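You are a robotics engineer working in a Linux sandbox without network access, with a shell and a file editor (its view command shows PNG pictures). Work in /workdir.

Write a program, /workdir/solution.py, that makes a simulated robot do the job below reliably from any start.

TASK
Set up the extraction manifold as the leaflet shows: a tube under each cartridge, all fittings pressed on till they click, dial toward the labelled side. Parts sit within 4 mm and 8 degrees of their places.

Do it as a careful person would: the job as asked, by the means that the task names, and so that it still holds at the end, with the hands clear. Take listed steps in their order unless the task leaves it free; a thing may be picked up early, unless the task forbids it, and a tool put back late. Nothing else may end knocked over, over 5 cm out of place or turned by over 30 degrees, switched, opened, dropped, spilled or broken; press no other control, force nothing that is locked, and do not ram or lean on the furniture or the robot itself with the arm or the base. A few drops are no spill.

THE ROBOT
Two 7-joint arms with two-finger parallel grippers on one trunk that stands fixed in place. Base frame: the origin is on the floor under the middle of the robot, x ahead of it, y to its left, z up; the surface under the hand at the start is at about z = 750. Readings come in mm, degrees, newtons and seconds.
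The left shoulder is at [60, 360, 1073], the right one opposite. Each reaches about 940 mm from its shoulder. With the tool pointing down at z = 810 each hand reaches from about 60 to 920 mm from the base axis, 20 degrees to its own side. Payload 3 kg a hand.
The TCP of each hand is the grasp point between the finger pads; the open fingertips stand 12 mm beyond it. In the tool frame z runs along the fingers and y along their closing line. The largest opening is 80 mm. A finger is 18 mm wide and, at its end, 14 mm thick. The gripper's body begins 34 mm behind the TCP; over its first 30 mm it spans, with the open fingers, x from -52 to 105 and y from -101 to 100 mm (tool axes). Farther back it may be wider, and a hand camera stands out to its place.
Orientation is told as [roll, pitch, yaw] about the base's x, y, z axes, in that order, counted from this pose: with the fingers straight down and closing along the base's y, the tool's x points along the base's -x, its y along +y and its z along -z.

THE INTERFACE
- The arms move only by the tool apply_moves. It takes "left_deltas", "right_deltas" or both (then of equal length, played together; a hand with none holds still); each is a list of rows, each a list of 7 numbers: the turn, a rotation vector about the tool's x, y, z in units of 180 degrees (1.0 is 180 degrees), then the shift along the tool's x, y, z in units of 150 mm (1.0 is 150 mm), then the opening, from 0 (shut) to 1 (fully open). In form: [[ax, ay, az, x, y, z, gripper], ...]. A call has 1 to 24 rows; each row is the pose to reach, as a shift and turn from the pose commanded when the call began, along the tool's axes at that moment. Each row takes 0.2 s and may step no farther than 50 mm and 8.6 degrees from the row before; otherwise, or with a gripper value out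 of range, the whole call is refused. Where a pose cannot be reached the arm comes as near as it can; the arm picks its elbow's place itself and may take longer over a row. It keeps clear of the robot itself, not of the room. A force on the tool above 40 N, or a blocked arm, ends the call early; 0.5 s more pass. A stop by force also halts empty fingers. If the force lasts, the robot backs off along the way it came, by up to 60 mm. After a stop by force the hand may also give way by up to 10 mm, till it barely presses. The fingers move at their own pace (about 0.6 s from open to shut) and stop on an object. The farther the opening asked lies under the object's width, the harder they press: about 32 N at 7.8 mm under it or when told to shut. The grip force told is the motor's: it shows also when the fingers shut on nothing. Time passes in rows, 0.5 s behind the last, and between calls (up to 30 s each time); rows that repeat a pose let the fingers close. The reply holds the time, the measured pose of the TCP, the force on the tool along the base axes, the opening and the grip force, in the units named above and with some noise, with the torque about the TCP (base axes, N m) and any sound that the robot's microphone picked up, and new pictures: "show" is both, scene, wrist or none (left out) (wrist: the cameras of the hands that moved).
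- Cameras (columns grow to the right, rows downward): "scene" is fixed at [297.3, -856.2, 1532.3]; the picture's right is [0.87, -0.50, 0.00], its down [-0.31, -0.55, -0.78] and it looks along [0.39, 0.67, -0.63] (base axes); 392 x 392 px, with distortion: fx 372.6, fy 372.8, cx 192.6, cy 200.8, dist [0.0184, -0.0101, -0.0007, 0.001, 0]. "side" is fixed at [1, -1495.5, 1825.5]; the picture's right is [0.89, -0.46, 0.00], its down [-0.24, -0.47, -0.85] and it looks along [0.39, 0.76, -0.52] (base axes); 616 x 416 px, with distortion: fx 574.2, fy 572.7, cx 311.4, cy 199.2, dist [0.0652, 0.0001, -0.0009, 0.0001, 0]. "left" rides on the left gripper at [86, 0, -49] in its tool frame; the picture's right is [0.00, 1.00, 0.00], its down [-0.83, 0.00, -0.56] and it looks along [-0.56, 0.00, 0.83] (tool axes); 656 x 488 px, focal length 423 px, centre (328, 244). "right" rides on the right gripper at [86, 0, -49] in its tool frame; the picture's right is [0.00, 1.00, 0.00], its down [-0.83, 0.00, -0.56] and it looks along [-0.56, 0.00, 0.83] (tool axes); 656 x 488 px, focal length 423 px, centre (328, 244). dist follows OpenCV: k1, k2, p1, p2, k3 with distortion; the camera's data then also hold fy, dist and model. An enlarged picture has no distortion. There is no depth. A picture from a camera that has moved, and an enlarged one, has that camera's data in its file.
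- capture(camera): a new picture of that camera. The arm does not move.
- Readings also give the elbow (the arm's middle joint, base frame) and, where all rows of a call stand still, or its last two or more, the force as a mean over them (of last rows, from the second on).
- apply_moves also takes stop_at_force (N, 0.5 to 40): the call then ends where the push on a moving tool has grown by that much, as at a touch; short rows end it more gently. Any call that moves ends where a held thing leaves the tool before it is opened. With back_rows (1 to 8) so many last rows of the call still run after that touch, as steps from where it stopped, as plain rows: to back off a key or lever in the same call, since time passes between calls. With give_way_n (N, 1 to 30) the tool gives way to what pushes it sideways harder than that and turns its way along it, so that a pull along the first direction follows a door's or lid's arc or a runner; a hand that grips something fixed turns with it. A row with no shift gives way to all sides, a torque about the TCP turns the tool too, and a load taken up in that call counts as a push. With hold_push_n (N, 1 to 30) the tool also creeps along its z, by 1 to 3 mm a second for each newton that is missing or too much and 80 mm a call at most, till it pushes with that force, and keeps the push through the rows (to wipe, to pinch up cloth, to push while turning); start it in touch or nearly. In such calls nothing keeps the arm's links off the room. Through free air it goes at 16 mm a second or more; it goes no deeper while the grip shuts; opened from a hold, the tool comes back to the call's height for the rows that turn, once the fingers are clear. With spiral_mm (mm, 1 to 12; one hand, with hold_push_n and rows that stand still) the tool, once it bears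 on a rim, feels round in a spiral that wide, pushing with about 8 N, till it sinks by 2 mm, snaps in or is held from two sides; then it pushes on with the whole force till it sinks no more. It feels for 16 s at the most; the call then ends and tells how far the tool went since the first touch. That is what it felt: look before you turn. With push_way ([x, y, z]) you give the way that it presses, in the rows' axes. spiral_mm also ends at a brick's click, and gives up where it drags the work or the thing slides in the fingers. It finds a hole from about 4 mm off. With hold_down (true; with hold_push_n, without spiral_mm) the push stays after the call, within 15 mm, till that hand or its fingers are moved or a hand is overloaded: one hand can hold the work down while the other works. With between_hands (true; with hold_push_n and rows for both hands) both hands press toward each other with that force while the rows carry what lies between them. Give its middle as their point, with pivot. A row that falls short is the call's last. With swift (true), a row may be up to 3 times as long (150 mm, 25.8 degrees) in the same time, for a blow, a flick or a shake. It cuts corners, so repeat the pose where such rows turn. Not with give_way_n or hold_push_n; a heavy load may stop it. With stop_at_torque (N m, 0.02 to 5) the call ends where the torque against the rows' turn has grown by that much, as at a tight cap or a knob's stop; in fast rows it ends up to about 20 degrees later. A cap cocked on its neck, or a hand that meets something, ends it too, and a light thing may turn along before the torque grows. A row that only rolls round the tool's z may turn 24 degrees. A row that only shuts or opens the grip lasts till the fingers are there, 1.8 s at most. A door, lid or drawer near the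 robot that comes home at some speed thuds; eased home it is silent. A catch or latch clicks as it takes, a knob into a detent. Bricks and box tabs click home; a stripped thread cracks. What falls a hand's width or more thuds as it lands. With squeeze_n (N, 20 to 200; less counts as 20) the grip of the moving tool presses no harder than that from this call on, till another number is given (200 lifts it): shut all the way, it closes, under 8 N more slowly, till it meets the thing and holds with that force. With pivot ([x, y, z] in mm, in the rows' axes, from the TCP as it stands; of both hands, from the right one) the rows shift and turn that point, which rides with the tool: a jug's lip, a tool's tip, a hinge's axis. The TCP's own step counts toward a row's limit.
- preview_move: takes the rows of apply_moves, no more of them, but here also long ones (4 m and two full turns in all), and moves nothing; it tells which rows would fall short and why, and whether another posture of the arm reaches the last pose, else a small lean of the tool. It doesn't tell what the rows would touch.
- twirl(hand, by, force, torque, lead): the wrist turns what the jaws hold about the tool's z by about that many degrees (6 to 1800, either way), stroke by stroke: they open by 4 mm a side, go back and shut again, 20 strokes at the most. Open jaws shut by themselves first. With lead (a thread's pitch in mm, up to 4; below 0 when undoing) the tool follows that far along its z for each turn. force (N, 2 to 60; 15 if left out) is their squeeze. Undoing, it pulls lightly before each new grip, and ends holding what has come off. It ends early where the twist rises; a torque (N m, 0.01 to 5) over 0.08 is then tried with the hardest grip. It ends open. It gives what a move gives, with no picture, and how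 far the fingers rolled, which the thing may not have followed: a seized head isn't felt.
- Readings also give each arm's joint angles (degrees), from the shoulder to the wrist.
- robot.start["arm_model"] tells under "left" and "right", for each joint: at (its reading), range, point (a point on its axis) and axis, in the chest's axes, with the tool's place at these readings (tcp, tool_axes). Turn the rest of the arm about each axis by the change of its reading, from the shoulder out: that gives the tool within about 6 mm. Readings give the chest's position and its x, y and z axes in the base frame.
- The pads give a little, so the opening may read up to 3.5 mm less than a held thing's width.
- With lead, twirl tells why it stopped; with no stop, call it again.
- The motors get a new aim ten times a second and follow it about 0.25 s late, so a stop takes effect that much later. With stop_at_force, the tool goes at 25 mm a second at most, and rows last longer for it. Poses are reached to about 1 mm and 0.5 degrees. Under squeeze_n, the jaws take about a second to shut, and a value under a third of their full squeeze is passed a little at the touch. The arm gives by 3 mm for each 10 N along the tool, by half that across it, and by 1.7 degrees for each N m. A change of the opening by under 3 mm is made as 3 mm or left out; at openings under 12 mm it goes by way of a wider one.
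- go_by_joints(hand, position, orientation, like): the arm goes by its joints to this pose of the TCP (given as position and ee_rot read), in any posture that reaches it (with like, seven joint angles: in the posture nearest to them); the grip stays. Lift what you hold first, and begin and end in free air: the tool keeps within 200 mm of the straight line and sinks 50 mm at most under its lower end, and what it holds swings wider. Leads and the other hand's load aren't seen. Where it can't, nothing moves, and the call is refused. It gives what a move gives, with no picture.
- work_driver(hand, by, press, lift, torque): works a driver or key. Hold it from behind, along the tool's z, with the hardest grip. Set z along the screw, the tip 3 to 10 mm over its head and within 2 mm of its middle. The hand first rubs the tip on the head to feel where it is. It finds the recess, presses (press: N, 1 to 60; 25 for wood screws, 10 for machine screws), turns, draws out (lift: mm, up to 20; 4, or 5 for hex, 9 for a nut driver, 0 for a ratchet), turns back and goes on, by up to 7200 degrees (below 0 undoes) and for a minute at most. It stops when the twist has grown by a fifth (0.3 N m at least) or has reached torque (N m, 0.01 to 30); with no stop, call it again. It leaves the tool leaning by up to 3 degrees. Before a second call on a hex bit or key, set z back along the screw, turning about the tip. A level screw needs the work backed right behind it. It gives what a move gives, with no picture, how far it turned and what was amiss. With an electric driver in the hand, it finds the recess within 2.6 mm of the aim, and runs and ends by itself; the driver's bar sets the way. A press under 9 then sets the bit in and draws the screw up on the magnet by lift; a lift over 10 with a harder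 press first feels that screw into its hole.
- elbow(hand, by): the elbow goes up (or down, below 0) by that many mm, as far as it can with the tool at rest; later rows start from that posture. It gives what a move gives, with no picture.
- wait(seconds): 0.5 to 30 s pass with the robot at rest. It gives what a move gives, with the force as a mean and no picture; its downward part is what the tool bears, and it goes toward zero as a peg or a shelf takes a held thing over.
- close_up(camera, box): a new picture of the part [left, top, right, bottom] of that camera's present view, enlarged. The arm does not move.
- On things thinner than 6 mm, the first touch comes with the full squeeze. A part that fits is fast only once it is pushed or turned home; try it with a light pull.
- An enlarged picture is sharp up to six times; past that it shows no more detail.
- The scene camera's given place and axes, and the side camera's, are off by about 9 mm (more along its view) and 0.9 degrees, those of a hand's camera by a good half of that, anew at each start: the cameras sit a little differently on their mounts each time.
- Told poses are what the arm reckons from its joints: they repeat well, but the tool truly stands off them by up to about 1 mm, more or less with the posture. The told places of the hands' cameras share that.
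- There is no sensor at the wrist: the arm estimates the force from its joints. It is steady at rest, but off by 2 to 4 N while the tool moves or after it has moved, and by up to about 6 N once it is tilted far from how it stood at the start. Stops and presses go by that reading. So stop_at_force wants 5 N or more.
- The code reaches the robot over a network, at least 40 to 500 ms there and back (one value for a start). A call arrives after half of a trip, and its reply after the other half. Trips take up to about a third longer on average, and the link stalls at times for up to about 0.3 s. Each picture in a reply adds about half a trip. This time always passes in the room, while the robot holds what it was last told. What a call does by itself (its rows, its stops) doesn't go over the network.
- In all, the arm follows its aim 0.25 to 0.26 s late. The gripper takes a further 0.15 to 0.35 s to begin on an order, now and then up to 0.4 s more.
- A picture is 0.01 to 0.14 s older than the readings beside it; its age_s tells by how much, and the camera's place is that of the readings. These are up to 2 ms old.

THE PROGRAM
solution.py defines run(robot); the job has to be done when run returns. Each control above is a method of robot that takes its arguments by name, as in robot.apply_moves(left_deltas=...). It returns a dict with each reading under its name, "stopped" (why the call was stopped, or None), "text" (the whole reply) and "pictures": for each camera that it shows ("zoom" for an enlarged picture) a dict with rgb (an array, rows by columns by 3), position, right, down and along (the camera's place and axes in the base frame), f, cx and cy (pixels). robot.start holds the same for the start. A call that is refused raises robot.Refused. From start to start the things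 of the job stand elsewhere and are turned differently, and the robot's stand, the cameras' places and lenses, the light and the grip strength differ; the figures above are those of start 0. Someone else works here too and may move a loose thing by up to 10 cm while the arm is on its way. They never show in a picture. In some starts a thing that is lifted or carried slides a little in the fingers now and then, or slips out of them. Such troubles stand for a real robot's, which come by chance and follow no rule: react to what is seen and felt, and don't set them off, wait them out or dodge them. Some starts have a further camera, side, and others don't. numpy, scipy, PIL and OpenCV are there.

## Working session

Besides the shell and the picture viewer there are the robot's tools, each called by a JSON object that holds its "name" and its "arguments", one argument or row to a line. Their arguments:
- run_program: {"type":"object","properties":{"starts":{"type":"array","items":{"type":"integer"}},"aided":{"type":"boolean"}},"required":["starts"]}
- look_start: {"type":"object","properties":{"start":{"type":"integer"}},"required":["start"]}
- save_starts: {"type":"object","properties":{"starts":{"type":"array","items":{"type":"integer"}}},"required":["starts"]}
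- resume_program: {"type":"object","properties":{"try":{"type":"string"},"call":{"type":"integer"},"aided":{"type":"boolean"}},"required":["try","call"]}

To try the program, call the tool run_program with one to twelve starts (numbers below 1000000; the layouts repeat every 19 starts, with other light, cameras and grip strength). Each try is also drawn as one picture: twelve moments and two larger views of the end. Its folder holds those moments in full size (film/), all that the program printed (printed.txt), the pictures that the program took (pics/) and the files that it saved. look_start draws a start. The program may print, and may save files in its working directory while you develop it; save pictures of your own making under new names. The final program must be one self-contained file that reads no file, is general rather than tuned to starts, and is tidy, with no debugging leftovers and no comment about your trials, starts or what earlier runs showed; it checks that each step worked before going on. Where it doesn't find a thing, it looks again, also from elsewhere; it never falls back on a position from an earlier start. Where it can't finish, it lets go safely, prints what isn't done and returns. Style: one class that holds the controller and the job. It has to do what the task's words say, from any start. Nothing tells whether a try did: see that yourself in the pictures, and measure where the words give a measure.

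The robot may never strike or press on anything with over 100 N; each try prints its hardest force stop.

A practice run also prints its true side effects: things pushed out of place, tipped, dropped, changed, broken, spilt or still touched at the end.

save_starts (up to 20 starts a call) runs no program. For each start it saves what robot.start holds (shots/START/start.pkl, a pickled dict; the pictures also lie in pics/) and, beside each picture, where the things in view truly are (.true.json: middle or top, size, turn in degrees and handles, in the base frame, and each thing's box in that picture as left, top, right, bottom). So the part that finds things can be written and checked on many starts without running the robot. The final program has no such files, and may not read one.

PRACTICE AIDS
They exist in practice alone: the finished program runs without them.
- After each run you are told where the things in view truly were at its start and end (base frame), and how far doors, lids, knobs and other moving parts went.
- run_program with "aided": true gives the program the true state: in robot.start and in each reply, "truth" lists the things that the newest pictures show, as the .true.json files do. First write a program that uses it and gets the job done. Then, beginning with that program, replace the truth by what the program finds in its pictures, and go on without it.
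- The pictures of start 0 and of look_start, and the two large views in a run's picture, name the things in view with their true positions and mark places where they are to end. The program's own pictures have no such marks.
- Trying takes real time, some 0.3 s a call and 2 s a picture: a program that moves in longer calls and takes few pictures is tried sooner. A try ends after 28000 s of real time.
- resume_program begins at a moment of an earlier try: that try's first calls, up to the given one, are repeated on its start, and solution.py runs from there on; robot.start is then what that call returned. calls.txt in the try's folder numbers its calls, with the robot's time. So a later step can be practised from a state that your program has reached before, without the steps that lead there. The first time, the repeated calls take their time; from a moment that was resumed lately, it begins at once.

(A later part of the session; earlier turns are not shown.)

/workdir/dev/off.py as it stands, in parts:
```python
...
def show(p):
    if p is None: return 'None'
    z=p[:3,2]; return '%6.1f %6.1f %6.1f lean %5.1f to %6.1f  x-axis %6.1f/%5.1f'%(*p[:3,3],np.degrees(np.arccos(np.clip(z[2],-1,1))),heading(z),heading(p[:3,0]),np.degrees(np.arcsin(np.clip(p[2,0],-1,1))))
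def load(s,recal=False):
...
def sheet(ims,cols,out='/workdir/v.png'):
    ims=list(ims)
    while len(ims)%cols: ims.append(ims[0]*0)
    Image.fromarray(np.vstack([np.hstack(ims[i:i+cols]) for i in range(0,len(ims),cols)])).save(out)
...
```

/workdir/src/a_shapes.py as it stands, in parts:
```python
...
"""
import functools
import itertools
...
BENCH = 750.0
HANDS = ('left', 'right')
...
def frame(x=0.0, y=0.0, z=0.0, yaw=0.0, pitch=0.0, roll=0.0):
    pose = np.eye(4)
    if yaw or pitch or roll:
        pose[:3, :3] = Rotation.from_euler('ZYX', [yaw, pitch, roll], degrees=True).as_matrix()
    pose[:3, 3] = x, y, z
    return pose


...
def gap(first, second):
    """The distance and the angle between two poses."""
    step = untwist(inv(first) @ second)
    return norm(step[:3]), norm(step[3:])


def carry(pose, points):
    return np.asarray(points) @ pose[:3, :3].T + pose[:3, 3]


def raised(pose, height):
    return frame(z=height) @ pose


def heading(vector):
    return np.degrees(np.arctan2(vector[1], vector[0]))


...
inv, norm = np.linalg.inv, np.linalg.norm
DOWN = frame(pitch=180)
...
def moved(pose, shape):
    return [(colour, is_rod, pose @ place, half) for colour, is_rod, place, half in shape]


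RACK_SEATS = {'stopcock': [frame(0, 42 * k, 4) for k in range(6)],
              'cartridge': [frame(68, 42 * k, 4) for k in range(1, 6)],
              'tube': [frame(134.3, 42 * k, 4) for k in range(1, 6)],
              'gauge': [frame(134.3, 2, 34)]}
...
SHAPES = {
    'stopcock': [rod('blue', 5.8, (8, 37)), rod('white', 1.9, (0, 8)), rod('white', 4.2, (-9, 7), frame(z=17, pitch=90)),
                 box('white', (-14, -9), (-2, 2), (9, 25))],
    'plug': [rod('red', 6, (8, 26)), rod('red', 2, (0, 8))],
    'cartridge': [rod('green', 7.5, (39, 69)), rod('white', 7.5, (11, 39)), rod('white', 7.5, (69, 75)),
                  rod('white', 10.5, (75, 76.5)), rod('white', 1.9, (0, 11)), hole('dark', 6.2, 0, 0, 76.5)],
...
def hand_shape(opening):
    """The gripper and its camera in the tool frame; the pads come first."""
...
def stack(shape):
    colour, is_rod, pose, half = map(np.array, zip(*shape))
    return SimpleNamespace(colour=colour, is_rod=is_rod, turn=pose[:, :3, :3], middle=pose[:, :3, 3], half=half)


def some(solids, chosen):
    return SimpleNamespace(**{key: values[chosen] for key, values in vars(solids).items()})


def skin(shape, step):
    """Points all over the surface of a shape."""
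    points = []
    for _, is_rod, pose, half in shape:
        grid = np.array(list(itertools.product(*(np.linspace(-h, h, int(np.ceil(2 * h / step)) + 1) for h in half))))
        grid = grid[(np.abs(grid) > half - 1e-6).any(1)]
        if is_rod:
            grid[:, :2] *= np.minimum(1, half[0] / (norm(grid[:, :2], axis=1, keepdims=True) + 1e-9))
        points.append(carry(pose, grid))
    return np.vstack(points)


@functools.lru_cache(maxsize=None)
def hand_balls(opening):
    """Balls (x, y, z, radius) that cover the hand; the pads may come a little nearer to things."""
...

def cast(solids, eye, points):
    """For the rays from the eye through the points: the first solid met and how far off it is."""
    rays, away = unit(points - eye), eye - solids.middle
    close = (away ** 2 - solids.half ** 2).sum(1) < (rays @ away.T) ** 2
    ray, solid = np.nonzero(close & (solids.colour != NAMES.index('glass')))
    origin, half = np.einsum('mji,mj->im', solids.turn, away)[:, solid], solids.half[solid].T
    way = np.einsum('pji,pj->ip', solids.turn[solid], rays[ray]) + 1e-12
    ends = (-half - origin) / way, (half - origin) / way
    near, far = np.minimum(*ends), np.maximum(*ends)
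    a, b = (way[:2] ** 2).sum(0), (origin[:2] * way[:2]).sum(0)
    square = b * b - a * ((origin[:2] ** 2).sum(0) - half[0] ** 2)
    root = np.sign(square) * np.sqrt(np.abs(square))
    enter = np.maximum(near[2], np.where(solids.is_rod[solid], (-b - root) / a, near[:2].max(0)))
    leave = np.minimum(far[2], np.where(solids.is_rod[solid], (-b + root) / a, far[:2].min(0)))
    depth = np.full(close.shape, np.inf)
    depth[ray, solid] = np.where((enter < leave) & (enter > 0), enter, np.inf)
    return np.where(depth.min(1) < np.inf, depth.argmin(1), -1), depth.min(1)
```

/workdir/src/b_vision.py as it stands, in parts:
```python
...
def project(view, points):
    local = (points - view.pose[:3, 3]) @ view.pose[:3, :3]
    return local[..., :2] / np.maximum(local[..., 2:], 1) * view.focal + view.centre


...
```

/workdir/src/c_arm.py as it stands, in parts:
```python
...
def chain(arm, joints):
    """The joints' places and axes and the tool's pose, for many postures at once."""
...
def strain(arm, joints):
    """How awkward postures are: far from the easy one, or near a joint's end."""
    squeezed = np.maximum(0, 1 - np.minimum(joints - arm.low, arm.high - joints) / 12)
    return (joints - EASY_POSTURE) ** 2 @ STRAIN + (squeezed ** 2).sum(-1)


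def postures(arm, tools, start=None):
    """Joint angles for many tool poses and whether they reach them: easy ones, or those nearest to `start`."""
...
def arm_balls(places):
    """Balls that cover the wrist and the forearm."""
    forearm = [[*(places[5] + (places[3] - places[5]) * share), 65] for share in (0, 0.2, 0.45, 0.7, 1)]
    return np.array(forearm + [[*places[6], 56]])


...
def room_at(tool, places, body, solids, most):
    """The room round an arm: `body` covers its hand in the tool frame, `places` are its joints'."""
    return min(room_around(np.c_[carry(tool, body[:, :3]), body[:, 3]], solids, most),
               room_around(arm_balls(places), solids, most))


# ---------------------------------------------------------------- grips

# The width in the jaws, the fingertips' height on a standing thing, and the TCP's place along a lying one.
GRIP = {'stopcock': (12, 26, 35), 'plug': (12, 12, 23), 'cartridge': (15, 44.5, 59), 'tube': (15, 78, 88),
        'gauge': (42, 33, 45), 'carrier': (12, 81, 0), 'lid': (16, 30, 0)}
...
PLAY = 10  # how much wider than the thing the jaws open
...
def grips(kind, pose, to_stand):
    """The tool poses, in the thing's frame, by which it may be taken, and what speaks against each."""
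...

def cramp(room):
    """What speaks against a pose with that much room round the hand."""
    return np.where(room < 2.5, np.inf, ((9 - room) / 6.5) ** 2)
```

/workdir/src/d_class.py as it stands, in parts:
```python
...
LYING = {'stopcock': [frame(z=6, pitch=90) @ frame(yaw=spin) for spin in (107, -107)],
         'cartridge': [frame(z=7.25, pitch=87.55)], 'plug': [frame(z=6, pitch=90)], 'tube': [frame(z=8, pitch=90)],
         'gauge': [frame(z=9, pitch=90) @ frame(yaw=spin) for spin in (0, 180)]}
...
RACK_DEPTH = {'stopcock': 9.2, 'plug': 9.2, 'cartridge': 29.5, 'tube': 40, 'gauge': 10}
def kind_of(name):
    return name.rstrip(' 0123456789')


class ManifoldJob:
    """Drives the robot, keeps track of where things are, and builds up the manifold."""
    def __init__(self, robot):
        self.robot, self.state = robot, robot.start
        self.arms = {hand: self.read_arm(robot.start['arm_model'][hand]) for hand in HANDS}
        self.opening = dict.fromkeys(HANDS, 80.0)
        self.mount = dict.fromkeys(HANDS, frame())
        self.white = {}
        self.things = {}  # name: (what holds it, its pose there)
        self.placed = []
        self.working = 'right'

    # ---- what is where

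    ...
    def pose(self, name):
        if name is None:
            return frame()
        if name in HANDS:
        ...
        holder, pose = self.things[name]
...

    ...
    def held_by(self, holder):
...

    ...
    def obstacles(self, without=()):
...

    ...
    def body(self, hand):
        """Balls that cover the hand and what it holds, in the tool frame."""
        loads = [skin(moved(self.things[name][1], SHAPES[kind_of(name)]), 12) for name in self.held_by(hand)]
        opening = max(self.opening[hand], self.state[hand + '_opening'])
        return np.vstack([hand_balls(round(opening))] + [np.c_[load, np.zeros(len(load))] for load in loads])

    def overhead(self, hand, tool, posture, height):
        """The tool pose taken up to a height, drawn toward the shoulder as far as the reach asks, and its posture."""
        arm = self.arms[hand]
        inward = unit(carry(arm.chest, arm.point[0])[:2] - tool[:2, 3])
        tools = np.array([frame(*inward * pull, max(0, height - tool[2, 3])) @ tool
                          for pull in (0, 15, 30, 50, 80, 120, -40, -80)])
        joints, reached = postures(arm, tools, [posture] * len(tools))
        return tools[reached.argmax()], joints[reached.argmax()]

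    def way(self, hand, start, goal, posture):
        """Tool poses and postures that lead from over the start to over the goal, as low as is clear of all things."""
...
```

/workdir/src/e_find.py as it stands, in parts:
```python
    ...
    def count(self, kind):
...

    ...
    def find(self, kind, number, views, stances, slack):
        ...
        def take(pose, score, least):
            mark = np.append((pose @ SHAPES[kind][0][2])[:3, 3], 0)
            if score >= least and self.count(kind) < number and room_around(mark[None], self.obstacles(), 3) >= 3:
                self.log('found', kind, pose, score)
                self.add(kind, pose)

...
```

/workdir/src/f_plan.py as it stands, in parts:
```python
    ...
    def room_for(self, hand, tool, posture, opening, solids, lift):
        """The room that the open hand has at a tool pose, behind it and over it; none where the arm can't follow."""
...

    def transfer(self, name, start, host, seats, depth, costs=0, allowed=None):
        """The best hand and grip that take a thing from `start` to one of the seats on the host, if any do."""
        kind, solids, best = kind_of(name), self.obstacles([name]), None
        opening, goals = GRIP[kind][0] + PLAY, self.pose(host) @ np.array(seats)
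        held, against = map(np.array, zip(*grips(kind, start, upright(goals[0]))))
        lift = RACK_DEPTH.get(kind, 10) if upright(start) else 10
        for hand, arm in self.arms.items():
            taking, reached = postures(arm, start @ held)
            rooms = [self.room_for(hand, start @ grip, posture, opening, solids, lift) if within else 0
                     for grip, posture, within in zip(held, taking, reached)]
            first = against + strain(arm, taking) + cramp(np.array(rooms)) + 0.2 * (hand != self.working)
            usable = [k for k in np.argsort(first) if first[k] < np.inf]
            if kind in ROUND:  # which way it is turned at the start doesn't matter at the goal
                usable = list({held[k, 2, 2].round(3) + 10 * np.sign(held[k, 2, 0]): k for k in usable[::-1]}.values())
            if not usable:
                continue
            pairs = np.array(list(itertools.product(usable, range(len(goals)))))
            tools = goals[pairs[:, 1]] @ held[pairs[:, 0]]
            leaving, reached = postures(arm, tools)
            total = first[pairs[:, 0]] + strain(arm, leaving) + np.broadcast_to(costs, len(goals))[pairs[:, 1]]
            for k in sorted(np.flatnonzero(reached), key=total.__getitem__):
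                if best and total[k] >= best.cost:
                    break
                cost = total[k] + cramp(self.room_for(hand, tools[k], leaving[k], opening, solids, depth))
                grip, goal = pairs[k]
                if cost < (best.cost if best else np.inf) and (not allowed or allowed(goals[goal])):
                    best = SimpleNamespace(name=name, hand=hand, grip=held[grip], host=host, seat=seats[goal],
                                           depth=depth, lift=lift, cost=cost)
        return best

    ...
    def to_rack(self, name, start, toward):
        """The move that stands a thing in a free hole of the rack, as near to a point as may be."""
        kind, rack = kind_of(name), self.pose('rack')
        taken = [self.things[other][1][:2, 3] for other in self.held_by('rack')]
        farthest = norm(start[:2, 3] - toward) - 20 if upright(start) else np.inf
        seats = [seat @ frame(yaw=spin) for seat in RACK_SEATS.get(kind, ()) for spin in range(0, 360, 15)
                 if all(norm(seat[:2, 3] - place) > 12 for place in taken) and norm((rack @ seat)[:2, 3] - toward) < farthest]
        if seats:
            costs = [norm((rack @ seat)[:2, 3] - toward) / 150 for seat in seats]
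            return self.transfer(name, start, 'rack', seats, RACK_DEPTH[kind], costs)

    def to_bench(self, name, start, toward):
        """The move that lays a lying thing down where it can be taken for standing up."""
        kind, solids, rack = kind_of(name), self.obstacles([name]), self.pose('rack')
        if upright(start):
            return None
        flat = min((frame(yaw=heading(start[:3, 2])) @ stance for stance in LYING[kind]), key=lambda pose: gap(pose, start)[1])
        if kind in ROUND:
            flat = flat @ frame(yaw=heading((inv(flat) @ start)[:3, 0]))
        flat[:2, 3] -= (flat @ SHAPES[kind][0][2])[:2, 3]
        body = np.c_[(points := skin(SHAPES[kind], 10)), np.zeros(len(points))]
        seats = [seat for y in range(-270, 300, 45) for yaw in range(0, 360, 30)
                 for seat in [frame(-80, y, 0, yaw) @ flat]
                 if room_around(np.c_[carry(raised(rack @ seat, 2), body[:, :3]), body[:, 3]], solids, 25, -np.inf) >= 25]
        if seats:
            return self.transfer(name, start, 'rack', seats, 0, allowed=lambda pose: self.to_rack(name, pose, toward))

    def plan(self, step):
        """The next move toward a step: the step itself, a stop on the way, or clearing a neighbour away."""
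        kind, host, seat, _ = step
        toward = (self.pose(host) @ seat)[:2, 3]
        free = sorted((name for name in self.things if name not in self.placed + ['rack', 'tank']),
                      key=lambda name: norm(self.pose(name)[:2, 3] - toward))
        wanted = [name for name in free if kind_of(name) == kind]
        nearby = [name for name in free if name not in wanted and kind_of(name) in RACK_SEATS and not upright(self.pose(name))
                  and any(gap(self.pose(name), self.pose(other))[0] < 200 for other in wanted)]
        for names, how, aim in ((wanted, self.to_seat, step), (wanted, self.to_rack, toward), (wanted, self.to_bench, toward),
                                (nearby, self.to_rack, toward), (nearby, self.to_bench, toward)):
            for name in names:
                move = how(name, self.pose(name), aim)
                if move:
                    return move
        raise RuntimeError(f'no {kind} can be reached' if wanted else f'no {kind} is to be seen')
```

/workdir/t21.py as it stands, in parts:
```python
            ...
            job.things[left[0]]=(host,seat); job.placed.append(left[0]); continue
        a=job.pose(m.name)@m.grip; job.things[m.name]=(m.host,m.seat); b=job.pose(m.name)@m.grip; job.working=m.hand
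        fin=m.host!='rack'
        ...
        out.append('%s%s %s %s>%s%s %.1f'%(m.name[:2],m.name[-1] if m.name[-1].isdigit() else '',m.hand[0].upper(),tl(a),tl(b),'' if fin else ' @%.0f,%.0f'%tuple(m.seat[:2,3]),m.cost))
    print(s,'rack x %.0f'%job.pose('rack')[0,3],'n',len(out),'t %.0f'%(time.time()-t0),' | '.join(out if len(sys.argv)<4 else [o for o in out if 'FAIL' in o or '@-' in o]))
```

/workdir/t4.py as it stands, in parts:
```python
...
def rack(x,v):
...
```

```bash
cd /workdir && python3 - <<'EOF'
p='/workdir/src/a_shapes.py'; s=open(p).read()
a=s.index('@functools.lru_cache(maxsize=None)\ndef hand_balls'); b=s.index('def cast(')
s=s[:a]+'''def cover(shape, step, radius=0):
    """Balls (x, y, z, radius) on the surface of a shape."""
    points = skin(shape, step)
    return np.c_[points, np.full(len(points), radius)]


@functools.lru_cache(maxsize=None)
def hand_balls(opening):
    """Groups of balls that cover the hand. Those of the pads are hollow: they may come a little nearer to things."""
    shape = hand_shape(opening)
    wrist = np.array([[0, 0, -125, 52], [0, 0, -165, 52.0]])
    return [cover(shape[:2], 5, -2), cover(shape[2:6], 7.5), cover(shape[-1:], 7.5), cover(shape[6:-1], 9), wrist]


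def room_around(pose, balls, solids, most):
    """The least distance from the balls to the solids and (but for hollow balls) to the bench, told up to `most`."""
    points, radii = carry(pose, balls[:, :3]), balls[:, 3]
    room = min(most, (points[:, 2] - radii).min() - BENCH) if radii[0] >= 0 else most
    extent = np.einsum('mij,mj->mi', np.abs(solids.turn), solids.half) + most + radii.max()
    for k in np.flatnonzero(((solids.middle + extent > points.min(0)) & (solids.middle - extent < points.max(0))).all(1)):
        local = (points - solids.middle[k]) @ solids.turn[k]
        beyond = np.abs(local) - solids.half[k]
        if solids.is_rod[k]:
            beyond = np.c_[np.hypot(local[:, 0], local[:, 1]) - solids.half[k, 0], beyond[:, 2]]
        outside = np.maximum(beyond, 0)
        distance = np.sqrt(np.einsum('ni,ni->n', outside, outside))
        room = min(room, (np.where(distance > 0, distance, -1) - radii).min())
        if room < 0:
            break
    return room


'''+s[b:]
a=s.index('def some(solids'); b=s.index('def skin(')
s=s[:a]+s[b:]
open(p,'w').write(s)
p='/workdir/src/c_arm.py'; s=open(p).read()
a=s.index('    return min(room_around(np.c_[carry(tool'); b=s.index('# ---------------------------------------------------------------- grips')
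s=s[:a]+'''    for pose, balls in [(tool, group) for group in body] + [(frame(), arm_balls(places))]:
        most = room_around(pose, balls, solids, most) if most > 1 else most
    return most


'''+s[b:]
open(p,'w').write(s)
p='/workdir/src/d_class.py'; s=open(p).read()
a=s.index("        loads = [skin(moved("); b=s.index("    def overhead")
s=s[:a]+'''        loads = [cover(moved(self.things[name][1], SHAPES[kind_of(name)]), 12) for name in self.held_by(hand)]
        return loads + hand_balls(round(max(self.opening[hand], self.state[hand + '_opening'])))

'''+s[b:]
open(p,'w').write(s)
p='/workdir/src/e_find.py'; s=open(p).read()
s=s.replace("""            mark = np.append((pose @ SHAPES[kind][0][2])[:3, 3], 0)
            if score >= least and self.count(kind) < number and room_around(mark[None], self.obstacles(), 3) >= 3:
""","""            vacant = room_around(pose @ SHAPES[kind][0][2], np.zeros((1, 4)), self.obstacles(), 3) >= 3
            if score >= least and self.count(kind) < number and vacant:
""")
open(p,'w').write(s)
p='/workdir/src/f_plan.py'; s=open(p).read()
s=s.replace("costs=0, allowed=None):","costs=0):").replace(" and (not allowed or allowed(goals[goal]))","")
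s=s.replace("""            for k in sorted(np.flatnonzero(reached), key=total.__getitem__):
                if best and total[k] >= best.cost:
                    break
""","""            for tried, k in enumerate(sorted(np.flatnonzero(reached & (total < np.inf)), key=total.__getitem__)):
                if best and total[k] + tried / 100 >= best.cost:
                    break
""")
s=s.replace("- toward) / 150 for seat","- toward) / 50 for seat")
a=s.index("        body = np.c_[(points"); b=s.index("    def plan(")
s=s[:a]+'''        body = cover(SHAPES[kind], 10, -1)
        spots = (frame(-80, y, 0, yaw) @ flat for y in range(-270, 300, 45) for yaw in range(0, 360, 30))
        seats = [seat for seat in spots if room_around(rack @ seat, body, solids, 25) >= 25]
        if not seats:
            return None
        tools = np.array([rack @ seat @ grips(kind, rack @ seat, True)[0][0] for seat in seats])
        costs = np.min([self.hardship(hand, tools, GRIP[kind][0] + PLAY, solids, 10) for hand in HANDS], 0)
        costs += norm(tools[:, :2, 3] - rack[:2, 3], axis=1) / 500
        return self.transfer(name, start, 'rack', seats, 0, costs)

'''+s[b:]
s=s.replace('''    def transfer(''','''    def hardship(self, hand, tools, *how):
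        """What speaks against each of the tool poses; infinite where the hand can't go."""
        joints, reached = postures(self.arms[hand], tools)
        rooms = [self.room_for(hand, tool, posture, *how) if within else 0 for tool, posture, within in zip(tools, joints, reached)]
        return strain(self.arms[hand], joints) + cramp(np.array(rooms))

    def transfer(''')
a=s.index("            taking, reached = postures(arm, start @ held)"); b=s.index("            usable = [k for k")
s=s[:a]+"            first = against + self.hardship(hand, start @ held, opening, solids, lift) + 0.2 * (hand != self.working)\n"+s[b:]
open(p,'w').write(s)
EOF
export OMP_NUM_THREADS=1 OPENBLAS_NUM_THREADS=1; (timeout 200 python3 t21.py 0 > o1.txt &  timeout 200 python3 -m cProfile -s cumtime t21.py 4 | head -30 | cut -c1-1500 > o2.txt; wait); cat o1.txt o2.txt
```

```text
4 rack x 462 n 60 t 178 ca R -3/-0>0/0 0.2 | tu1 R 75/0>90/0 0.5 | tu2 R 90/0>90/0 0.5 | tu3 R 90/-0>90/0 0.5 | tu4 R 90/-0>90/0 0.5 | tu5 R 90/-0>90/0 0.5 | li R -3/0>0/0 0.2 | st2 R 103/50>17/-43 @0,84 6.6 | st2 R 15/-0>105/-0 0.2 | st1 L -135/50>-117/-41 @0,168 8.8 | st1 L 15/-0>-120/-0 0.4 | st4 L -72/-0>-102/-0 @-75,-23 0.7 | st4 L -102/50>-13/-40 @0,0 5.6 | st4 L -180/0>-60/0 0.4 | st3 L -77/-0>-107/-3 @-73,22 0.7 | st3 L -107/50>-13/-40 @0,0 6.4 | st3 L -180/0>-60/0 0.5 | FAIL no stopcock can be reached   17.9  -93.9    4.8 lean  87.2 to   75.2  x-axis  -15.6/ 17.1 | pl1 L -59/0>-89/-0 @-80,-62 0.6 | pl1 L -89/-0>-89/-0 @-80,-62 0.7 | pl1 L -89/-0>-89/-0 @-80,-62 0.7 | pl1 L -89/-0>-89/-0 @-80,-62 0.7 | pl1 L -89/-0>-89/-0 @-80,-62 0.7 | pl1 L -89/-0>-89/-0 @-80,-62 0.7 | pl1 L -89/-0>-89/-0 @-80,-62 0.7 | pl1 L -89/-0>-89/-0 @-80,-62 0.7 | pl1 L -89/-0>-89/-0 @-80,-62 0.7 | pl1 L -89/-0>-89/-0 @-80,-62 0.7 |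 pl1 L -89/-0>-89/-0 @-80,-62 0.7 | pl1 L -89/-0>-89/-0 @-80,-62 0.7 | pl1 L -89/-0>-89/-0 @-80,-62 0.7 | pl1 L -89/-0>-89/-0 @-80,-62 0.7 | pl1 L -89/-0>-88/-0 @-80,-62 0.7 | pl1 L -88/-0>-88/-0 @-80,-62 0.7 | pl1 L -88/-0>-88/-0 @-80,-62 0.7 | pl1 L -88/-0>-88/-0 @-80,-62 0.7 | pl1 L -88/-0>-88/-0 @-79,-62 0.7 | pl1 L -88/-0>-88/-0 @-79,-62 0.7 | pl1 L -88/-0>-88/-0 @-79,-62 0.7 | pl1 L -88/-0>-88/-0 @-79,-62 0.7 | pl1 L -88/-0>-88/-0 @-79,-62 0.7 | pl1 L -88/-0>-88/-0 @-79,-62 0.7 | pl1 L -88/-0>-88/-0 @-79,-62 0.7 | pl1 L -88/-0>-88/-0 @-79,-62 0.7 | pl1 L -88/
         67634476 function calls (67605817 primitive calls) in 178.502 seconds

   Ordered by: cumulative time

   ncalls  tottime  percall  cumtime  percall filename:lineno(function)
    537/1    0.035    0.000  178.503  178.503 {built-in method builtins.exec}
        1    0.004    0.004  178.503  178.503 t21.py:1(<module>)
       60    0.012    0.000  177.607    2.960 <string>:978(plan)
       47    0.069    0.001  137.422    2.924 <string>:959(to_bench)
      328    0.135    0.000  126.631    0.386 <string>:908(hardship)
    25383    0.514    0.000  117.287    0.005 <string>:896(room_for)
     9457   20.012    0.002  117.026    0.012 <string>:506(postures)
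      117    0.160    0.001  115.597    0.988 <string>:914(transfer)
   121252   39.900    0.000   65.505    0.001 <string>:483(chain)
    59867    0.575    0.000   42.417    0.001 <string>:558(room_at)
   304026   15.965    0.000   40.236    0.000 <string>:178(room_around)
    43105    0.128    0.000   25.498    0.001 <string>:906(<genexpr>)
       80    0.001    0.000   20.996    0.262 <string>:941(to_seat)
       59    0.091    0.002   19.087    0.324 <string>:948(to_rack)
  2234312   15.068    0.000   15.068    0.000 {method 'reduce' of 'numpy.ufunc' objects}
   970499    6.105    0.000   11.192    0.000 _shape_base_impl.py:1211(tile)
    87248    3.596    0.000    8.958    0.000 numeric.py:1556(cross)
   176295    6.302    0.000    8.605    0.000 <string>:500(strain)
    87703    3.736    0.000    6.917    0.000 numeric.py:2373(isclose)
    87248    4.621    0.000    6.381    0.000 _linalg.py:382(solve)
   695300    0.548    0.000    6.364    0.000 {method 'max' of 'numpy.ndarray' objects}
   695300    0.286    0.000    5.816    0.000 _methods.py:41(_amax)
   688921    0.479    0.000    5.474    0.000 {method 'min' of 'numpy.ndarray' objects}
   848764    4.100    0.000    5.334    0.000 numeric.py:910(outer)
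```

```bash
cd /workdir && python3 - <<'EOF'
p='/workdir/src/c_arm.py'; s=open(p).read()
a=s.index('# The width in the jaws'); b=s.index('def cramp(')
s=s[:a]+'''# The width in the jaws, the fingertips' height on a standing thing, the TCP's place along a lying one, its length.
GRIP = {'stopcock': (12, 26, 35, 37), 'plug': (12, 12, 26.5, 26), 'cartridge': (15, 44.5, 59, 76.5),
        'tube': (15, 78, 88, 100), 'gauge': (42, 33, 45, 66), 'carrier': (12, 81, 0, 0), 'lid': (16, 30, 0, 0)}
ROUND = ('plug', 'cartridge', 'tube')
PLAY = 10  # how much wider than the thing the jaws open


def upright(pose):
    return pose[2, 2] > 0.8


def pad_depth(tilt):
    """How far the pads of a tilted hand reach under its TCP."""
    return 12 * np.cos(np.radians(tilt)) + 9 * abs(np.sin(np.radians(tilt)))


def grips(kind, pose, to_stand):
    """The ways to take a thing: the tool in its frame before and after the jaws have shut, and what speaks against each."""
    width, tips, along, length = GRIP[kind]

    def standing(spin, tilt):
        tool = frame(z=along if kind == 'gauge' else tips + pad_depth(tilt), yaw=spin, pitch=tilt) @ DOWN
        return SimpleNamespace(take=tool, held=tool, width=width, opening=width + PLAY, cost=abs(tilt) / 25)

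    def lying(place, yaw, tilt, skew=0, width=width, cost=0):
        x, y, z = carry(pose, (0, 0, place))
        height, slant = max(z - 6, BENCH + 0.8) + pad_depth(tilt), np.radians(abs(skew))
        take, held = (inv(pose) @ frame(x, y, height, heading(pose[:3, 2]) + yaw + turn, tilt) @ DOWN for turn in (skew, 0))
        opening = round(width / np.cos(slant) + 18 * np.tan(slant)) + PLAY
        return SimpleNamespace(take=take, held=held, width=width, opening=opening, cost=cost + abs(skew) / 30)

    if upright(pose):
        spins = range(0, 360, 15) if kind in ROUND + ('stopcock',) else (0, 180)
        return [standing(spin, tilt) for spin in spins for tilt in ((0, -12) if kind == 'stopcock' else (0, -8, 8, -16, 16, -25))]
    if to_stand:
        return [lying(along, 0, tilt, cost=abs(tilt - 50) / 50) for tilt in (50, 45, 40)]
    middle = along if kind == 'stopcock' else SHAPES[kind][0][2][2, 3]
    sides = [lying(place, yaw, tilt, skew, cost=abs(tilt) / 80 + abs(place - middle) / 50)
             for place in (middle - 4, middle - 20 * (length > 70)) for yaw in (0, 180)
             for tilt in (0, -20, 20, 40) for skew in (0, -20, 20, -40, 40)]
    ends = [lying(length / 2, yaw, tilt, width=length, cost=1.5 + abs(tilt) / 80)
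            for yaw in (-90, 90) for tilt in (0, -20, 20) if length < 60]
    return sides + ends


'''+s[b:]
open(p,'w').write(s)
EOF
cat > src/f_plan.py <<'EOF'

    # ---- planning

    def feasible(self, hand, tools, costs, openings, solids, lift):
        """Yields those tool poses that the open hand can come to and rise from, the likeliest first.

        Each comes as its index, its cost, and that cost with the want of room round the hand added.
        """
        arm = self.arms[hand]
        joints, reached = postures(arm, tools)
        for nearby in (tools @ frame(z=-60), raised(tools, lift + 15)) if reached.any() else ():
            reached[reached] &= postures(arm, nearby[reached], joints[reached])[1] if reached.any() else False
        costs, places = np.where(reached, costs + strain(arm, joints), np.inf), chain(arm, joints)[0]
        for k in np.argsort(costs)[:np.isfinite(costs).sum()]:
            room, back = 9, -tools[k, :3, 2]
            for shift in (0 * back, 20 * back, 60 * back, (0, 0, 15), (0, 0, lift + 15)):
                if room >= 2.5:
                    room = room_at(frame(*shift) @ tools[k], places[k] + shift, hand_balls(openings[k]), solids, room)
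            if room >= 2.5:
                yield k, costs[k], costs[k] + ((9 - room) / 6.5) ** 2

    def transfer(self, name, start, host, seats, depth, costs=0):
        """The best hand and grip that take a thing from `start` to one of the seats on the host, if any do."""
        kind, solids, best = kind_of(name), self.obstacles([name]), None
        goals, costs = self.pose(host) @ np.array(seats), np.broadcast_to(costs, len(seats))
        ways = grips(kind, start, upright(goals[0]))
        lift = RACK_DEPTH.get(kind, 10) if upright(start) else 10
        for hand in HANDS:
            found = self.feasible(hand, np.array([start @ way.take for way in ways]), np.array([way.cost for way in ways]),
                                  [way.opening for way in ways], solids, lift)
            usable = {}
            for k, _, cost in sorted(found, key=lambda each: each[2]):
                alike = ways[k].held[2] if kind in ROUND else ways[k].held  # a round thing can be turned as need be
                usable.setdefault((alike.round(2) + 0).tobytes(), (ways[k], cost + 0.2 * (hand != self.working)))
            pairs = list(itertools.product(list(usable.values())[:24 if upright(start) else 4], range(len(goals))))
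            if not pairs:
                continue
            found = self.feasible(hand, np.array([goals[goal] @ way.held for (way, _), goal in pairs]),
                                  np.array([cost + costs[goal] for (_, cost), goal in pairs]),
                                  [way.width + PLAY for (way, _), _ in pairs], solids, depth)
            for tried, (k, least, cost) in enumerate(found):
                if best and least + tried / 100 >= best.cost:
                    break
                if not best or cost < best.cost:
                    (way, _), goal = pairs[k]
                    best = SimpleNamespace(name=name, hand=hand, grip=way, host=host, seat=seats[goal],
                                           depth=depth, lift=lift, cost=cost)
        return best

    def to_seat(self, name, start, step):
        """The move that does a step of the leaflet."""
        kind, host, seat, depth = step
        spins = range(0, 360, 15) if kind in ROUND else (0, 180) if kind == 'carrier' else (0,)
        if upright(start):
            return self.transfer(name, start, host, [seat @ frame(yaw=spin) for spin in spins], depth)

    def to_rack(self, name, start, toward):
        """The move that stands a thing in a free hole of the rack, as near to a point as may be."""
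        kind, rack = kind_of(name), self.pose('rack')
        taken = [self.things[other][1][:2, 3] for other in self.held_by('rack')]
        farthest = norm(start[:2, 3] - toward) - 20 if upright(start) else np.inf
        seats = [seat @ frame(yaw=spin) for seat in RACK_SEATS.get(kind, ()) for spin in range(0, 360, 15)
                 if all(norm(seat[:2, 3] - place) > 12 for place in taken) and norm((rack @ seat)[:2, 3] - toward) < farthest]
        if seats:
            costs = [norm((rack @ seat)[:2, 3] - toward) / 50 for seat in seats]
            return self.transfer(name, start, 'rack', seats, RACK_DEPTH[kind], costs)

    def to_bench(self, name, start, toward):
        """The move that lays a lying thing down elsewhere, where it can be taken for standing up."""
        kind, solids, rack = kind_of(name), self.obstacles([name]), self.pose('rack')
        if upright(start):
            return None
        flat = min((frame(yaw=heading(start[:3, 2])) @ stance for stance in LYING[kind]), key=lambda pose: gap(pose, start)[1])
        if kind in ROUND:
            flat = flat @ frame(yaw=heading((inv(flat) @ start)[:3, 0]))
        flat[:2, 3] -= (flat @ SHAPES[kind][0][2])[:2, 3]
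        body, grip = cover(SHAPES[kind], 10, -1), grips(kind, raised(flat, BENCH), True)[0]
        spots = (frame(-80, y, 0, yaw) @ flat for y in range(-270, 300, 45) for yaw in range(0, 360, 30))
        seats = np.array([seat for seat in spots if room_around(rack @ seat, body, solids, 25) >= 25]).reshape(-1, 4, 4)
        costs = np.full(len(seats), np.inf)
        for hand in HANDS if len(seats) else ():
            for k, _, cost in self.feasible(hand, rack @ seats @ grip.take, np.abs(seats[:, 1, 3]) / 500,
                                            [grip.opening] * len(seats), solids, 10):
                costs[k] = min(costs[k], cost)
        if np.isfinite(costs).any():
            return self.transfer(name, start, 'rack', seats[np.isfinite(costs)], 0, costs[np.isfinite(costs)])

    def plan(self, step):
        """The next move toward a step: the step itself, a stop on the way, or clearing a neighbour away."""
        kind, host, seat, _ = step
        toward = (self.pose(host) @ seat)[:2, 3]
        free = sorted((name for name in self.things if name not in self.placed + ['rack', 'tank']),
                      key=lambda name: norm(self.pose(name)[:2, 3] - toward))
        wanted = [name for name in free if kind_of(name) == kind]
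        nearby = [name for name in free if name not in wanted and kind_of(name) in RACK_SEATS and not upright(self.pose(name))
                  and any(gap(self.pose(name), self.pose(other))[0] < 200 for other in wanted)]
        for names, how, aim in ((wanted, self.to_seat, step), (wanted, self.to_rack, toward), (wanted, self.to_bench, toward),
                                (nearby, self.to_rack, toward), (nearby, self.to_bench, toward)):
            for name in names:
                move = how(name, self.pose(name), aim) if self.shifts[name, how] < 2 or how != self.to_bench else None
                if move:
                    self.shifts[name, how] += 1
                    return move
        raise RuntimeError(f'no {kind} can be reached' if wanted else f'no {kind} is to be seen')
EOF
python3 - <<'EOF'
p='/workdir/src/c_arm.py'; s=open(p).read()
s=s[:s.index('def cramp(')].rstrip()+'\n\n'
open(p,'w').write(s)
p='/workdir/src/d_class.py'; s=open(p).read()
s=s.replace("        self.working = 'right'\n","        self.working = 'right'\n        self.shifts = collections.Counter()\n")
open(p,'w').write(s)
p='/workdir/src/a_shapes.py'; s=open(p).read()
s=s.replace("import functools","import collections\nimport functools")
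open(p,'w').write(s)
EOF
sed -i 's/a=job.pose(m.name)@m.grip;/a=job.pose(m.name)@m.grip.take;/; s/b=job.pose(m.name)@m.grip;/b=job.pose(m.name)@m.grip.held;/' t21.py
export OMP_NUM_THREADS=1 OPENBLAS_NUM_THREADS=1; (timeout 200 python3 t21.py 0 > o1.txt &  timeout 200 python3 t21.py 4  > o2.txt; wait); cat o1.txt o2.txt
```

```text
0 rack x 662 n 35 t 23 ca R -4/0>-4/0 0.1 | tu1 R 60/-16>86/-16 1.3 | tu2 L -60/-8>-75/-8 @134,42 4.4 | tu2 R 60/-16>86/-16 1.5 | tu3 L -60/-8>-75/-8 @134,42 5.0 | tu3 R 60/-16>86/-16 1.5 | tu4 L -60/-8>-75/-8 @134,42 6.0 | tu4 R 60/-16>86/-16 1.5 | tu5 L -60/-7>-75/-8 @134,42 6.5 | tu5 R 60/-16>86/-16 1.5 | li R -4/0>-4/0 0.1 | st1 L -109/50>-27/-40 @0,0 4.0 | st1 R -0/-0>131/-0 0.4 | st5 R -14/0>166/-1 @-75,22 2.1 | st5 L -104/50>-28/-40 @0,0 4.4 | st5 R -0/-0>131/-0 0.5 | st4 R 17/-0>107/-1 @-73,-67 0.6 | st4 R 107/50>17/-40 @0,0 4.6 | st4 R -0/-0>86/0 0.2 | st3 L -60/-0>-120/-0 @-69,19 0.7 | st3 L -120/50>-28/-40 @0,0 5.4 | st3 R -0/-0>131/-0 0.6 | ca4 R 1/-0>121/-1 @-52,-1 0.5 | ca4 R 121/50>-15/-38 @68,168 8.8 | FAIL no stopcock can be reached  -47.1  192.8    6.6 lean  91.7 to  -78.1  x-axis -167.7/ 15.7 | pl1 L -140/20>-80/19 @-77,-17 1.0 | pl1 L -80/-0>-80/0 @-77,-17 0.4 | FAIL no plug can be reached  -77.1  -16.7    6.0 lean  90.0 to   99.9  x-axis    9.9/-90.0 | ca1 R 135/0>71/0 0.4 | ca2 R 75/-8>71/-8 0.4 | ca3 R 75/-16>71/-16 0.8 | ca4 R 60/-25>71/-25 1.2 | ca5 R 124/50>15/-37 @68,42 6.3 | ca5 R 15/-0>71/0 0.2 | FAIL no gauge can be reached  134.1    1.8   34.0 lean   0.5 to   75.6  x-axis   -0.8/ -0.1
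4 rack x 462 n 31 t 19 ca R -3/-0>0/0 0.2 | tu1 R 75/0>90/0 0.5 | tu2 R 90/0>90/0 0.5 | tu3 R 90/-0>90/0 0.5 | tu4 R 90/-0>90/0 0.5 | tu5 R 90/-0>90/0 0.5 | li R -3/0>0/0 0.2 | st2 R 103/50>17/-43 @0,84 6.6 | st2 R 15/-0>105/-0 0.2 | st1 L -135/50>-72/-41 @0,168 8.7 | st1 L -60/-0>120/-0 0.5 | st5 L -15/-20>136/-20 @-64,-119 3.2 | st5 L -135/50>-13/-40 @0,0 5.6 | st5 L -180/0>-60/0 0.4 | st4 L -72/-0>-102/-0 @-75,-23 0.5 | st4 L -102/50>-13/-40 @0,0 6.4 | st4 L -180/0>-60/0 0.5 | st3 L -77/-0>-107/-3 @-73,-23 0.6 | st3 L -107/50>-13/-40 @0,0 7.0 | st3 R 0/-0>120/-0 0.5 | pl1 L 121/50>-15/-40 @0,0 9.4 | pl1 R 30/-0>75/0 0.8 | ca1 R 135/0>75/0 0.1 | ca2 R 90/0>75/0 0.2 | ca3 R 135/-0>75/0 0.1 | ca5 L -150/50>-60/-39 @68,42 6.9 | ca5 R 135/0>60/0 0.3 | ca4 R 67/-0>87/-0 @-83,-9 2.8 | ca4 R 87/50>15/-38 @68,42 6.7 | ca4 R 135/0>75/0 0.1 | FAIL no gauge can be reached  134.5    2.1   33.9 lean   0.5 to  137.9  x-axis   -1.0/  0.4
```

```bash
cd /workdir && cat > t22.py <<'EOF'
exec(open('/workdir/dev/off.py').read())
def tl(T):
    y,p,r=Rotation.from_matrix((T@DOWN)[:3,:3]).as_euler('ZYX',degrees=True); return '%.0f/%.0f'%(y,p)
def why(job,name,tool,opening):
    o=[]
    for h in HANDS:
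        j,r=postures(job.arms[h],tool[None]); o.append('%s%d'%(h[0],r[0]))
    for gi,g in enumerate(hand_balls(opening)):
        for n in job.things:
            if n==name: continue
            r=room_around(tool,g,stack(moved(job.pose(n),SHAPES[kind_of(n)])),9)
            rb=room_around(tool,g,stack(moved(frame(5000),SHAPES['plug'])),9)
            if r<4 and r<rb: o.append('g%d:%s %.1f'%(gi,n,r))
        if rb<4: o.append('g%d:bench %.1f'%(gi,rb))
    return tl(tool)+' '+' '.join(o)
def mk(s):
    job=ManifoldJob(SimpleNamespace(start=pickle.load(open(f'dev/sv{s}.pkl','rb'))[1])); job.things=pickle.load(open(f'dev/th{s}.pkl','rb')); return job
if __name__=='__main__':
  job=mk(0)
  n=min([n for n in job.things if 'stop' in n],key=lambda n:abs(job.pose(n)[1,3]-177))
  for w in grips('stopcock',job.pose(n),False)[-6:]: print(why(job,n,job.pose(n)@w.take,w.opening))
  p=job.pose('rack')@frame(-77,-17,0,100)@LYING['plug'][0]
  for w in grips('plug',p,True): print(why(job,'plug 1',p@w.take,w.opening),'|',why(job,'plug 1',job.pose('rack')@RACK_SEATS['plug'][0]@frame(yaw=0)@w.held,22),'|',why(job,'plug 1',job.pose('rack')@RACK_SEATS['plug'][0]@frame(yaw=180)@w.held,22))
  g=job.pose('gauge 1')
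  for w in grips('gauge',g,True): print(why(job,'gauge 1',g@w.take,52))
EOF
python3 t22.py
```

```text
-168/0 l1 r1 g0:rack 1.0
-168/-20 l1 r0 g0:rack 2.5 g2:rack -1.0
-168/20 l1 r1 g0:rack 1.0
12/0 l1 r1 g0:rack 1.0
12/-20 l1 r1 g0:rack 1.0
12/20 l1 r0 g0:rack 2.5
100/50 l0 r1 g1:stopcock 1 3.4 g3:cartridge 4 2.0 | -0/-40 l1 r1 g2:bench 2.0 | 180/-40 l0 r0 g2:rack -1.0 g2:bench 2.1 g3:tank -1.0 g3:cartridge 1 -1.0 g3:cartridge 2 -1.0 g4:gauge 1 -7.7
100/45 l0 r1 | -0/-45 l1 r1 g2:bench -6.5 | 180/-45 l0 r0 g2:bench -6.5 g3:tank -1.0 g3:cartridge 1 -1.0 g3:cartridge 2 -1.0 g4:tube 1 -1.6 g4:gauge 1 -18.7
100/40 l0 r1 | -0/-50 l1 r1 g2:bench -14.8 | 180/-50 l0 r0 g1:rack 2.2 g2:bench -14.8 g3:rack 2.5 g3:tank -1.0 g3:cartridge 1 -1.0 g3:cartridge 2 -1.0 g4:cartridge 1 2.8 g4:tube 1 -1.5 g4:gauge 1 -29.3
-1/0 l0 r0 g0:tube 1 1.0 g1:tube 1 -1.0 g3:tank -1.0
-1/-8 l0 r1 g0:tube 1 1.0 g1:tube 1 -1.0 g3:tank -1.0
-1/8 l0 r0 g0:tube 1 1.0 g1:tube 1 -1.0 g3:tank -1.0
-1/-16 l1 r1 g0:tube 1 1.0 g1:tube 1 -1.0 g3:tank -1.0
-1/16 l0 r0 g0:tube 1 1.0 g1:tube 1 -1.0 g3:tank -1.0
-1/-25 l1 r1 g0:tube 1 1.0 g1:tube 1 -1.0 g3:tank -1.0
179/-0 l0 r0 g0:tube 1 1.0 g1:tube 1 -1.0 g3:tank -1.0
179/-8 l0 r0 g0:tube 1 1.0 g1:tube 1 -1.0 g3:tank -1.0
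179/8 l0 r1 g0:tube 1 1.0 g1:tube 1 -1.0 g3:tank -1.0
179/-16 l0 r0 g0:tube 1 1.0 g1:tube 1 -1.0 g3:tank -1.0
179/16 l1 r1 g0:tube 1 1.0 g1:tube 1 -1.0 g3:tank -1.0
179/-25 l0 r0 g0:tube 1 1.0 g1:tube 1 -1.0 g3:tank -1.0
```

```bash
cd /workdir && python3 - <<'EOF'
p='/workdir/src/c_arm.py'; s=open(p).read()
a=s.index('def grips(')
s=s[:a]+'''def grip(take, width, cost, skew=0, held=None):
    """A way to take a thing: the tool in its frame before and after the jaws have shut, and what speaks against it."""
    slant = np.radians(abs(skew))
    return SimpleNamespace(take=take, held=take if held is None else held, width=width, cost=cost + slant * 2,
                           opening=round(width / np.cos(slant) + 18 * np.tan(slant)) + PLAY)


def standing_grips(kind):
    width, tips, middle, _ = GRIP[kind]
    tilts = (0, -12) if kind == 'stopcock' else (0, -8, 8, -16, 16, -25)
    if kind == 'gauge':  # by the rim of its case, or by dial and back
        return ([grip(frame(back, z=middle, roll=roll) @ frame(yaw=spin, pitch=tilt) @ DOWN, width, abs(tilt) / 25 + abs(roll) / 80)
                 for spin in (0, 180) for tilt in tilts[:5] for roll in (0, -15, 15, -30, 30) for back in (0, 4)]
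                + [grip(frame(z=middle + 5, yaw=spin, pitch=tilt) @ DOWN, 18, abs(tilt) / 25)
                   for spin in (-90, 90) for tilt in (*tilts, 25)])
    return [grip(frame(z=tips + pad_depth(tilt), yaw=spin, pitch=tilt) @ DOWN, width, abs(tilt) / 25)
            for spin in range(0, 360, 15 if kind in RACK_SEATS else 180) for tilt in tilts]


def lying_grips(kind, pose, to_stand):
    """To stand a thing up, the hand leans halfway toward its top; to shift it, any grip will do."""
    width, _, along, length = GRIP[kind]

    def tool(place, yaw, tilt):
        x, y, z = carry(pose, (0, 0, place))
        return inv(pose) @ frame(x, y, max(z - 6, BENCH + 0.8) + pad_depth(tilt), heading(pose[:3, 2]) + yaw, tilt) @ DOWN

    if to_stand:
        return [grip(tool(along, 0, tilt), width, abs(tilt - 50) / 50) for tilt in (50, 52, 45, 40)]
    middle = 31 if kind == 'stopcock' else SHAPES[kind][0][2][2, 3]
    sides = [grip(tool(middle + shift, yaw + skew, tilt), width, abs(tilt) / 80 + abs(shift) / 20, skew, tool(middle + shift, yaw, tilt))
             for shift in ((-4, -20, -34) if length > 70 else (0, 4)) for yaw in (0, 180)
             for tilt in (0, -20, 20, 40) for skew in (0, -20, 20, -40, 40)]
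    ends = [grip(tool(length / 2, yaw, tilt) @ frame(aside), length, 1.5 + abs(tilt) / 80 + abs(aside) / 10)
            for yaw in (-90, 90) for tilt in (0, -20, 20) for aside in (0, -5, 5) if length < 60 and tilt * aside == 0]
    return sides + ends

'''
open(p,'w').write(s)
p='/workdir/src/f_plan.py'; s=open(p).read()
s=s.replace("ways = grips(kind, start, upright(goals[0]))","ways = standing_grips(kind) if upright(start) else lying_grips(kind, start, upright(goals[0]))")
s=s.replace("grip = cover(SHAPES[kind], 10, -1), grips(kind, raised(flat, BENCH), True)[0]","way = cover(SHAPES[kind], 10, -1), lying_grips(kind, raised(flat, BENCH), True)[0]").replace("rack @ seats @ grip.take","rack @ seats @ way.take").replace("[grip.opening] * len","[way.opening] * len")
s=s.replace("[:24 if upright(start) else 4]","[:1000 // len(goals) + 3]")
s=s.replace("    def to_bench(",'''    def turned(self, name, start, step):
        """The move that turns a thing in its hole, so that it can be taken as the step needs it."""
        if self.things[name][0] == 'rack' and kind_of(name) not in ROUND:
            hole = min(RACK_SEATS[kind_of(name)], key=lambda seat: gap(self.pose('rack') @ seat, start)[0])
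            seats = np.array([hole @ frame(yaw=spin) for spin in range(0, 360, 30)])
            costs = np.array([getattr(self.to_seat(name, self.pose('rack') @ seat, step), 'cost', np.inf) for seat in seats])
            return self.transfer(name, start, 'rack', seats, RACK_DEPTH[kind_of(name)], costs)

    def to_bench(''')
s=s.replace("""(wanted, self.to_rack, toward), (wanted, self.to_bench, toward),
                                (nearby""","""(wanted, self.to_rack, toward), (wanted, self.turned, step),
                                (wanted, self.to_bench, toward), (nearby""")
open(p,'w').write(s)
EOF
sed -i "s/return '%.0f\/%.0f'%(y,p)/return '%.0f\/%.0f'%(y,p)+('r%.0f'%r if abs(r)>8 else '')/; s/if 'FAIL' in o or '@-' in o/if 'FAIL' in o or 'ga' in o/" t21.py
export OMP_NUM_THREADS=1 OPENBLAS_NUM_THREADS=1; (timeout 500 python3 t21.py 0 1 2 3 4 5 > o1.txt &  timeout 500 python3 t21.py 6 7 8 9 10 11  > o2.txt; wait); cat o1.txt o2.txt
```

```text
0 rack x 662 n 36 t 30 FAIL no gauge can be reached  134.1    1.8   34.0 lean   0.5 to   75.6  x-axis   -0.8/ -0.1
1 rack x 662 n 32 t 37 FAIL no stopcock can be reached  121.7  -31.7    4.2 lean  87.1 to -121.6  x-axis  -30.6/ 18.3 | ga1 R -177/7r15>-58/8r15 @134,2 2.4 | ga1 R 120/8>-0/8 0.9
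2 rack x 560 n 31 t 19 ga1 R -1/8>-1/8 0.5
3 rack x 563 n 32 t 27 ga1 L -90/-0>-60/0 @134,2 0.9 | ga1 R 30/8>1/8 0.8
4 rack x 462 n 31 t 24 ga1 R -5/15r-16>-4/15r-16 1.0
5 rack x 513 n 32 t 22 ga1 L -8/15r-31>-12/14r-31 1.8
6 rack x 512 n 32 t 34 ga1 R -1/8>-4/8 0.5
7 rack x 611 n 32 t 23 ga1 R -2/8>0/8 0.6
8 rack x 663 n 34 t 26 FAIL no gauge can be reached  134.1    1.3   33.9 lean   0.5 to   70.0  x-axis    1.8/ -0.2
9 rack x 562 n 32 t 33 ga1 R 89/8>120/8 @134,2 1.4 | ga1 R 30/16>-3/16 0.9
10 rack x 562 n 32 t 37 FAIL no cartridge can be reached  123.1  -37.1    6.0 lean  86.7 to  177.9  x-axis  176.5/-86.7 | ga1 L -90/0>-60/-0 @134,2 0.8 | ga1 R 30/8>9/8 0.7
11 rack x 513 n 30 t 23 FAIL no stopcock can be reached   -1.1  -78.2    5.7 lean  89.7 to  -20.4  x-axis -110.5/ 16.9 | ga1 L -9/14r-32>-9/14r-31 2.1
```

```bash
cd /workdir && cat > t23.py <<'EOF'
exec(open('/workdir/dev/off.py').read())
ims=[]
for s in (1,10,11):
    job,V=load(s); job.things=pickle.load(open(f'dev/th{s}.pkl','rb'))
    c=carry(job.pose('rack'),(70,-50,10)); print(s,'tank',show(inv(job.pose('rack'))@job.pose('tank')))
    for i in (0,6,4,1):
        v=V[i]; u=project(v,c); sc=2.2
        im=cv2.warpAffine(v.rgb,np.array([[sc,0,240-u[0]*sc],[0,sc,200-u[1]*sc]]),(480,400),flags=cv2.INTER_CUBIC); ims.append(im[::-1,::-1])
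sheet(ims,4)
EOF
python3 t23.py
```

```text
1 tank  107.7 -196.5   -0.0 lean   0.0 to   31.9  x-axis   -0.2/ -0.0
10 tank  106.4 -201.5   -0.2 lean   0.0 to  -22.6  x-axis    8.5/ -0.0
11 tank  106.7 -194.1   -0.2 lean   0.0 to  -21.6  x-axis   -1.2/ -0.0
```

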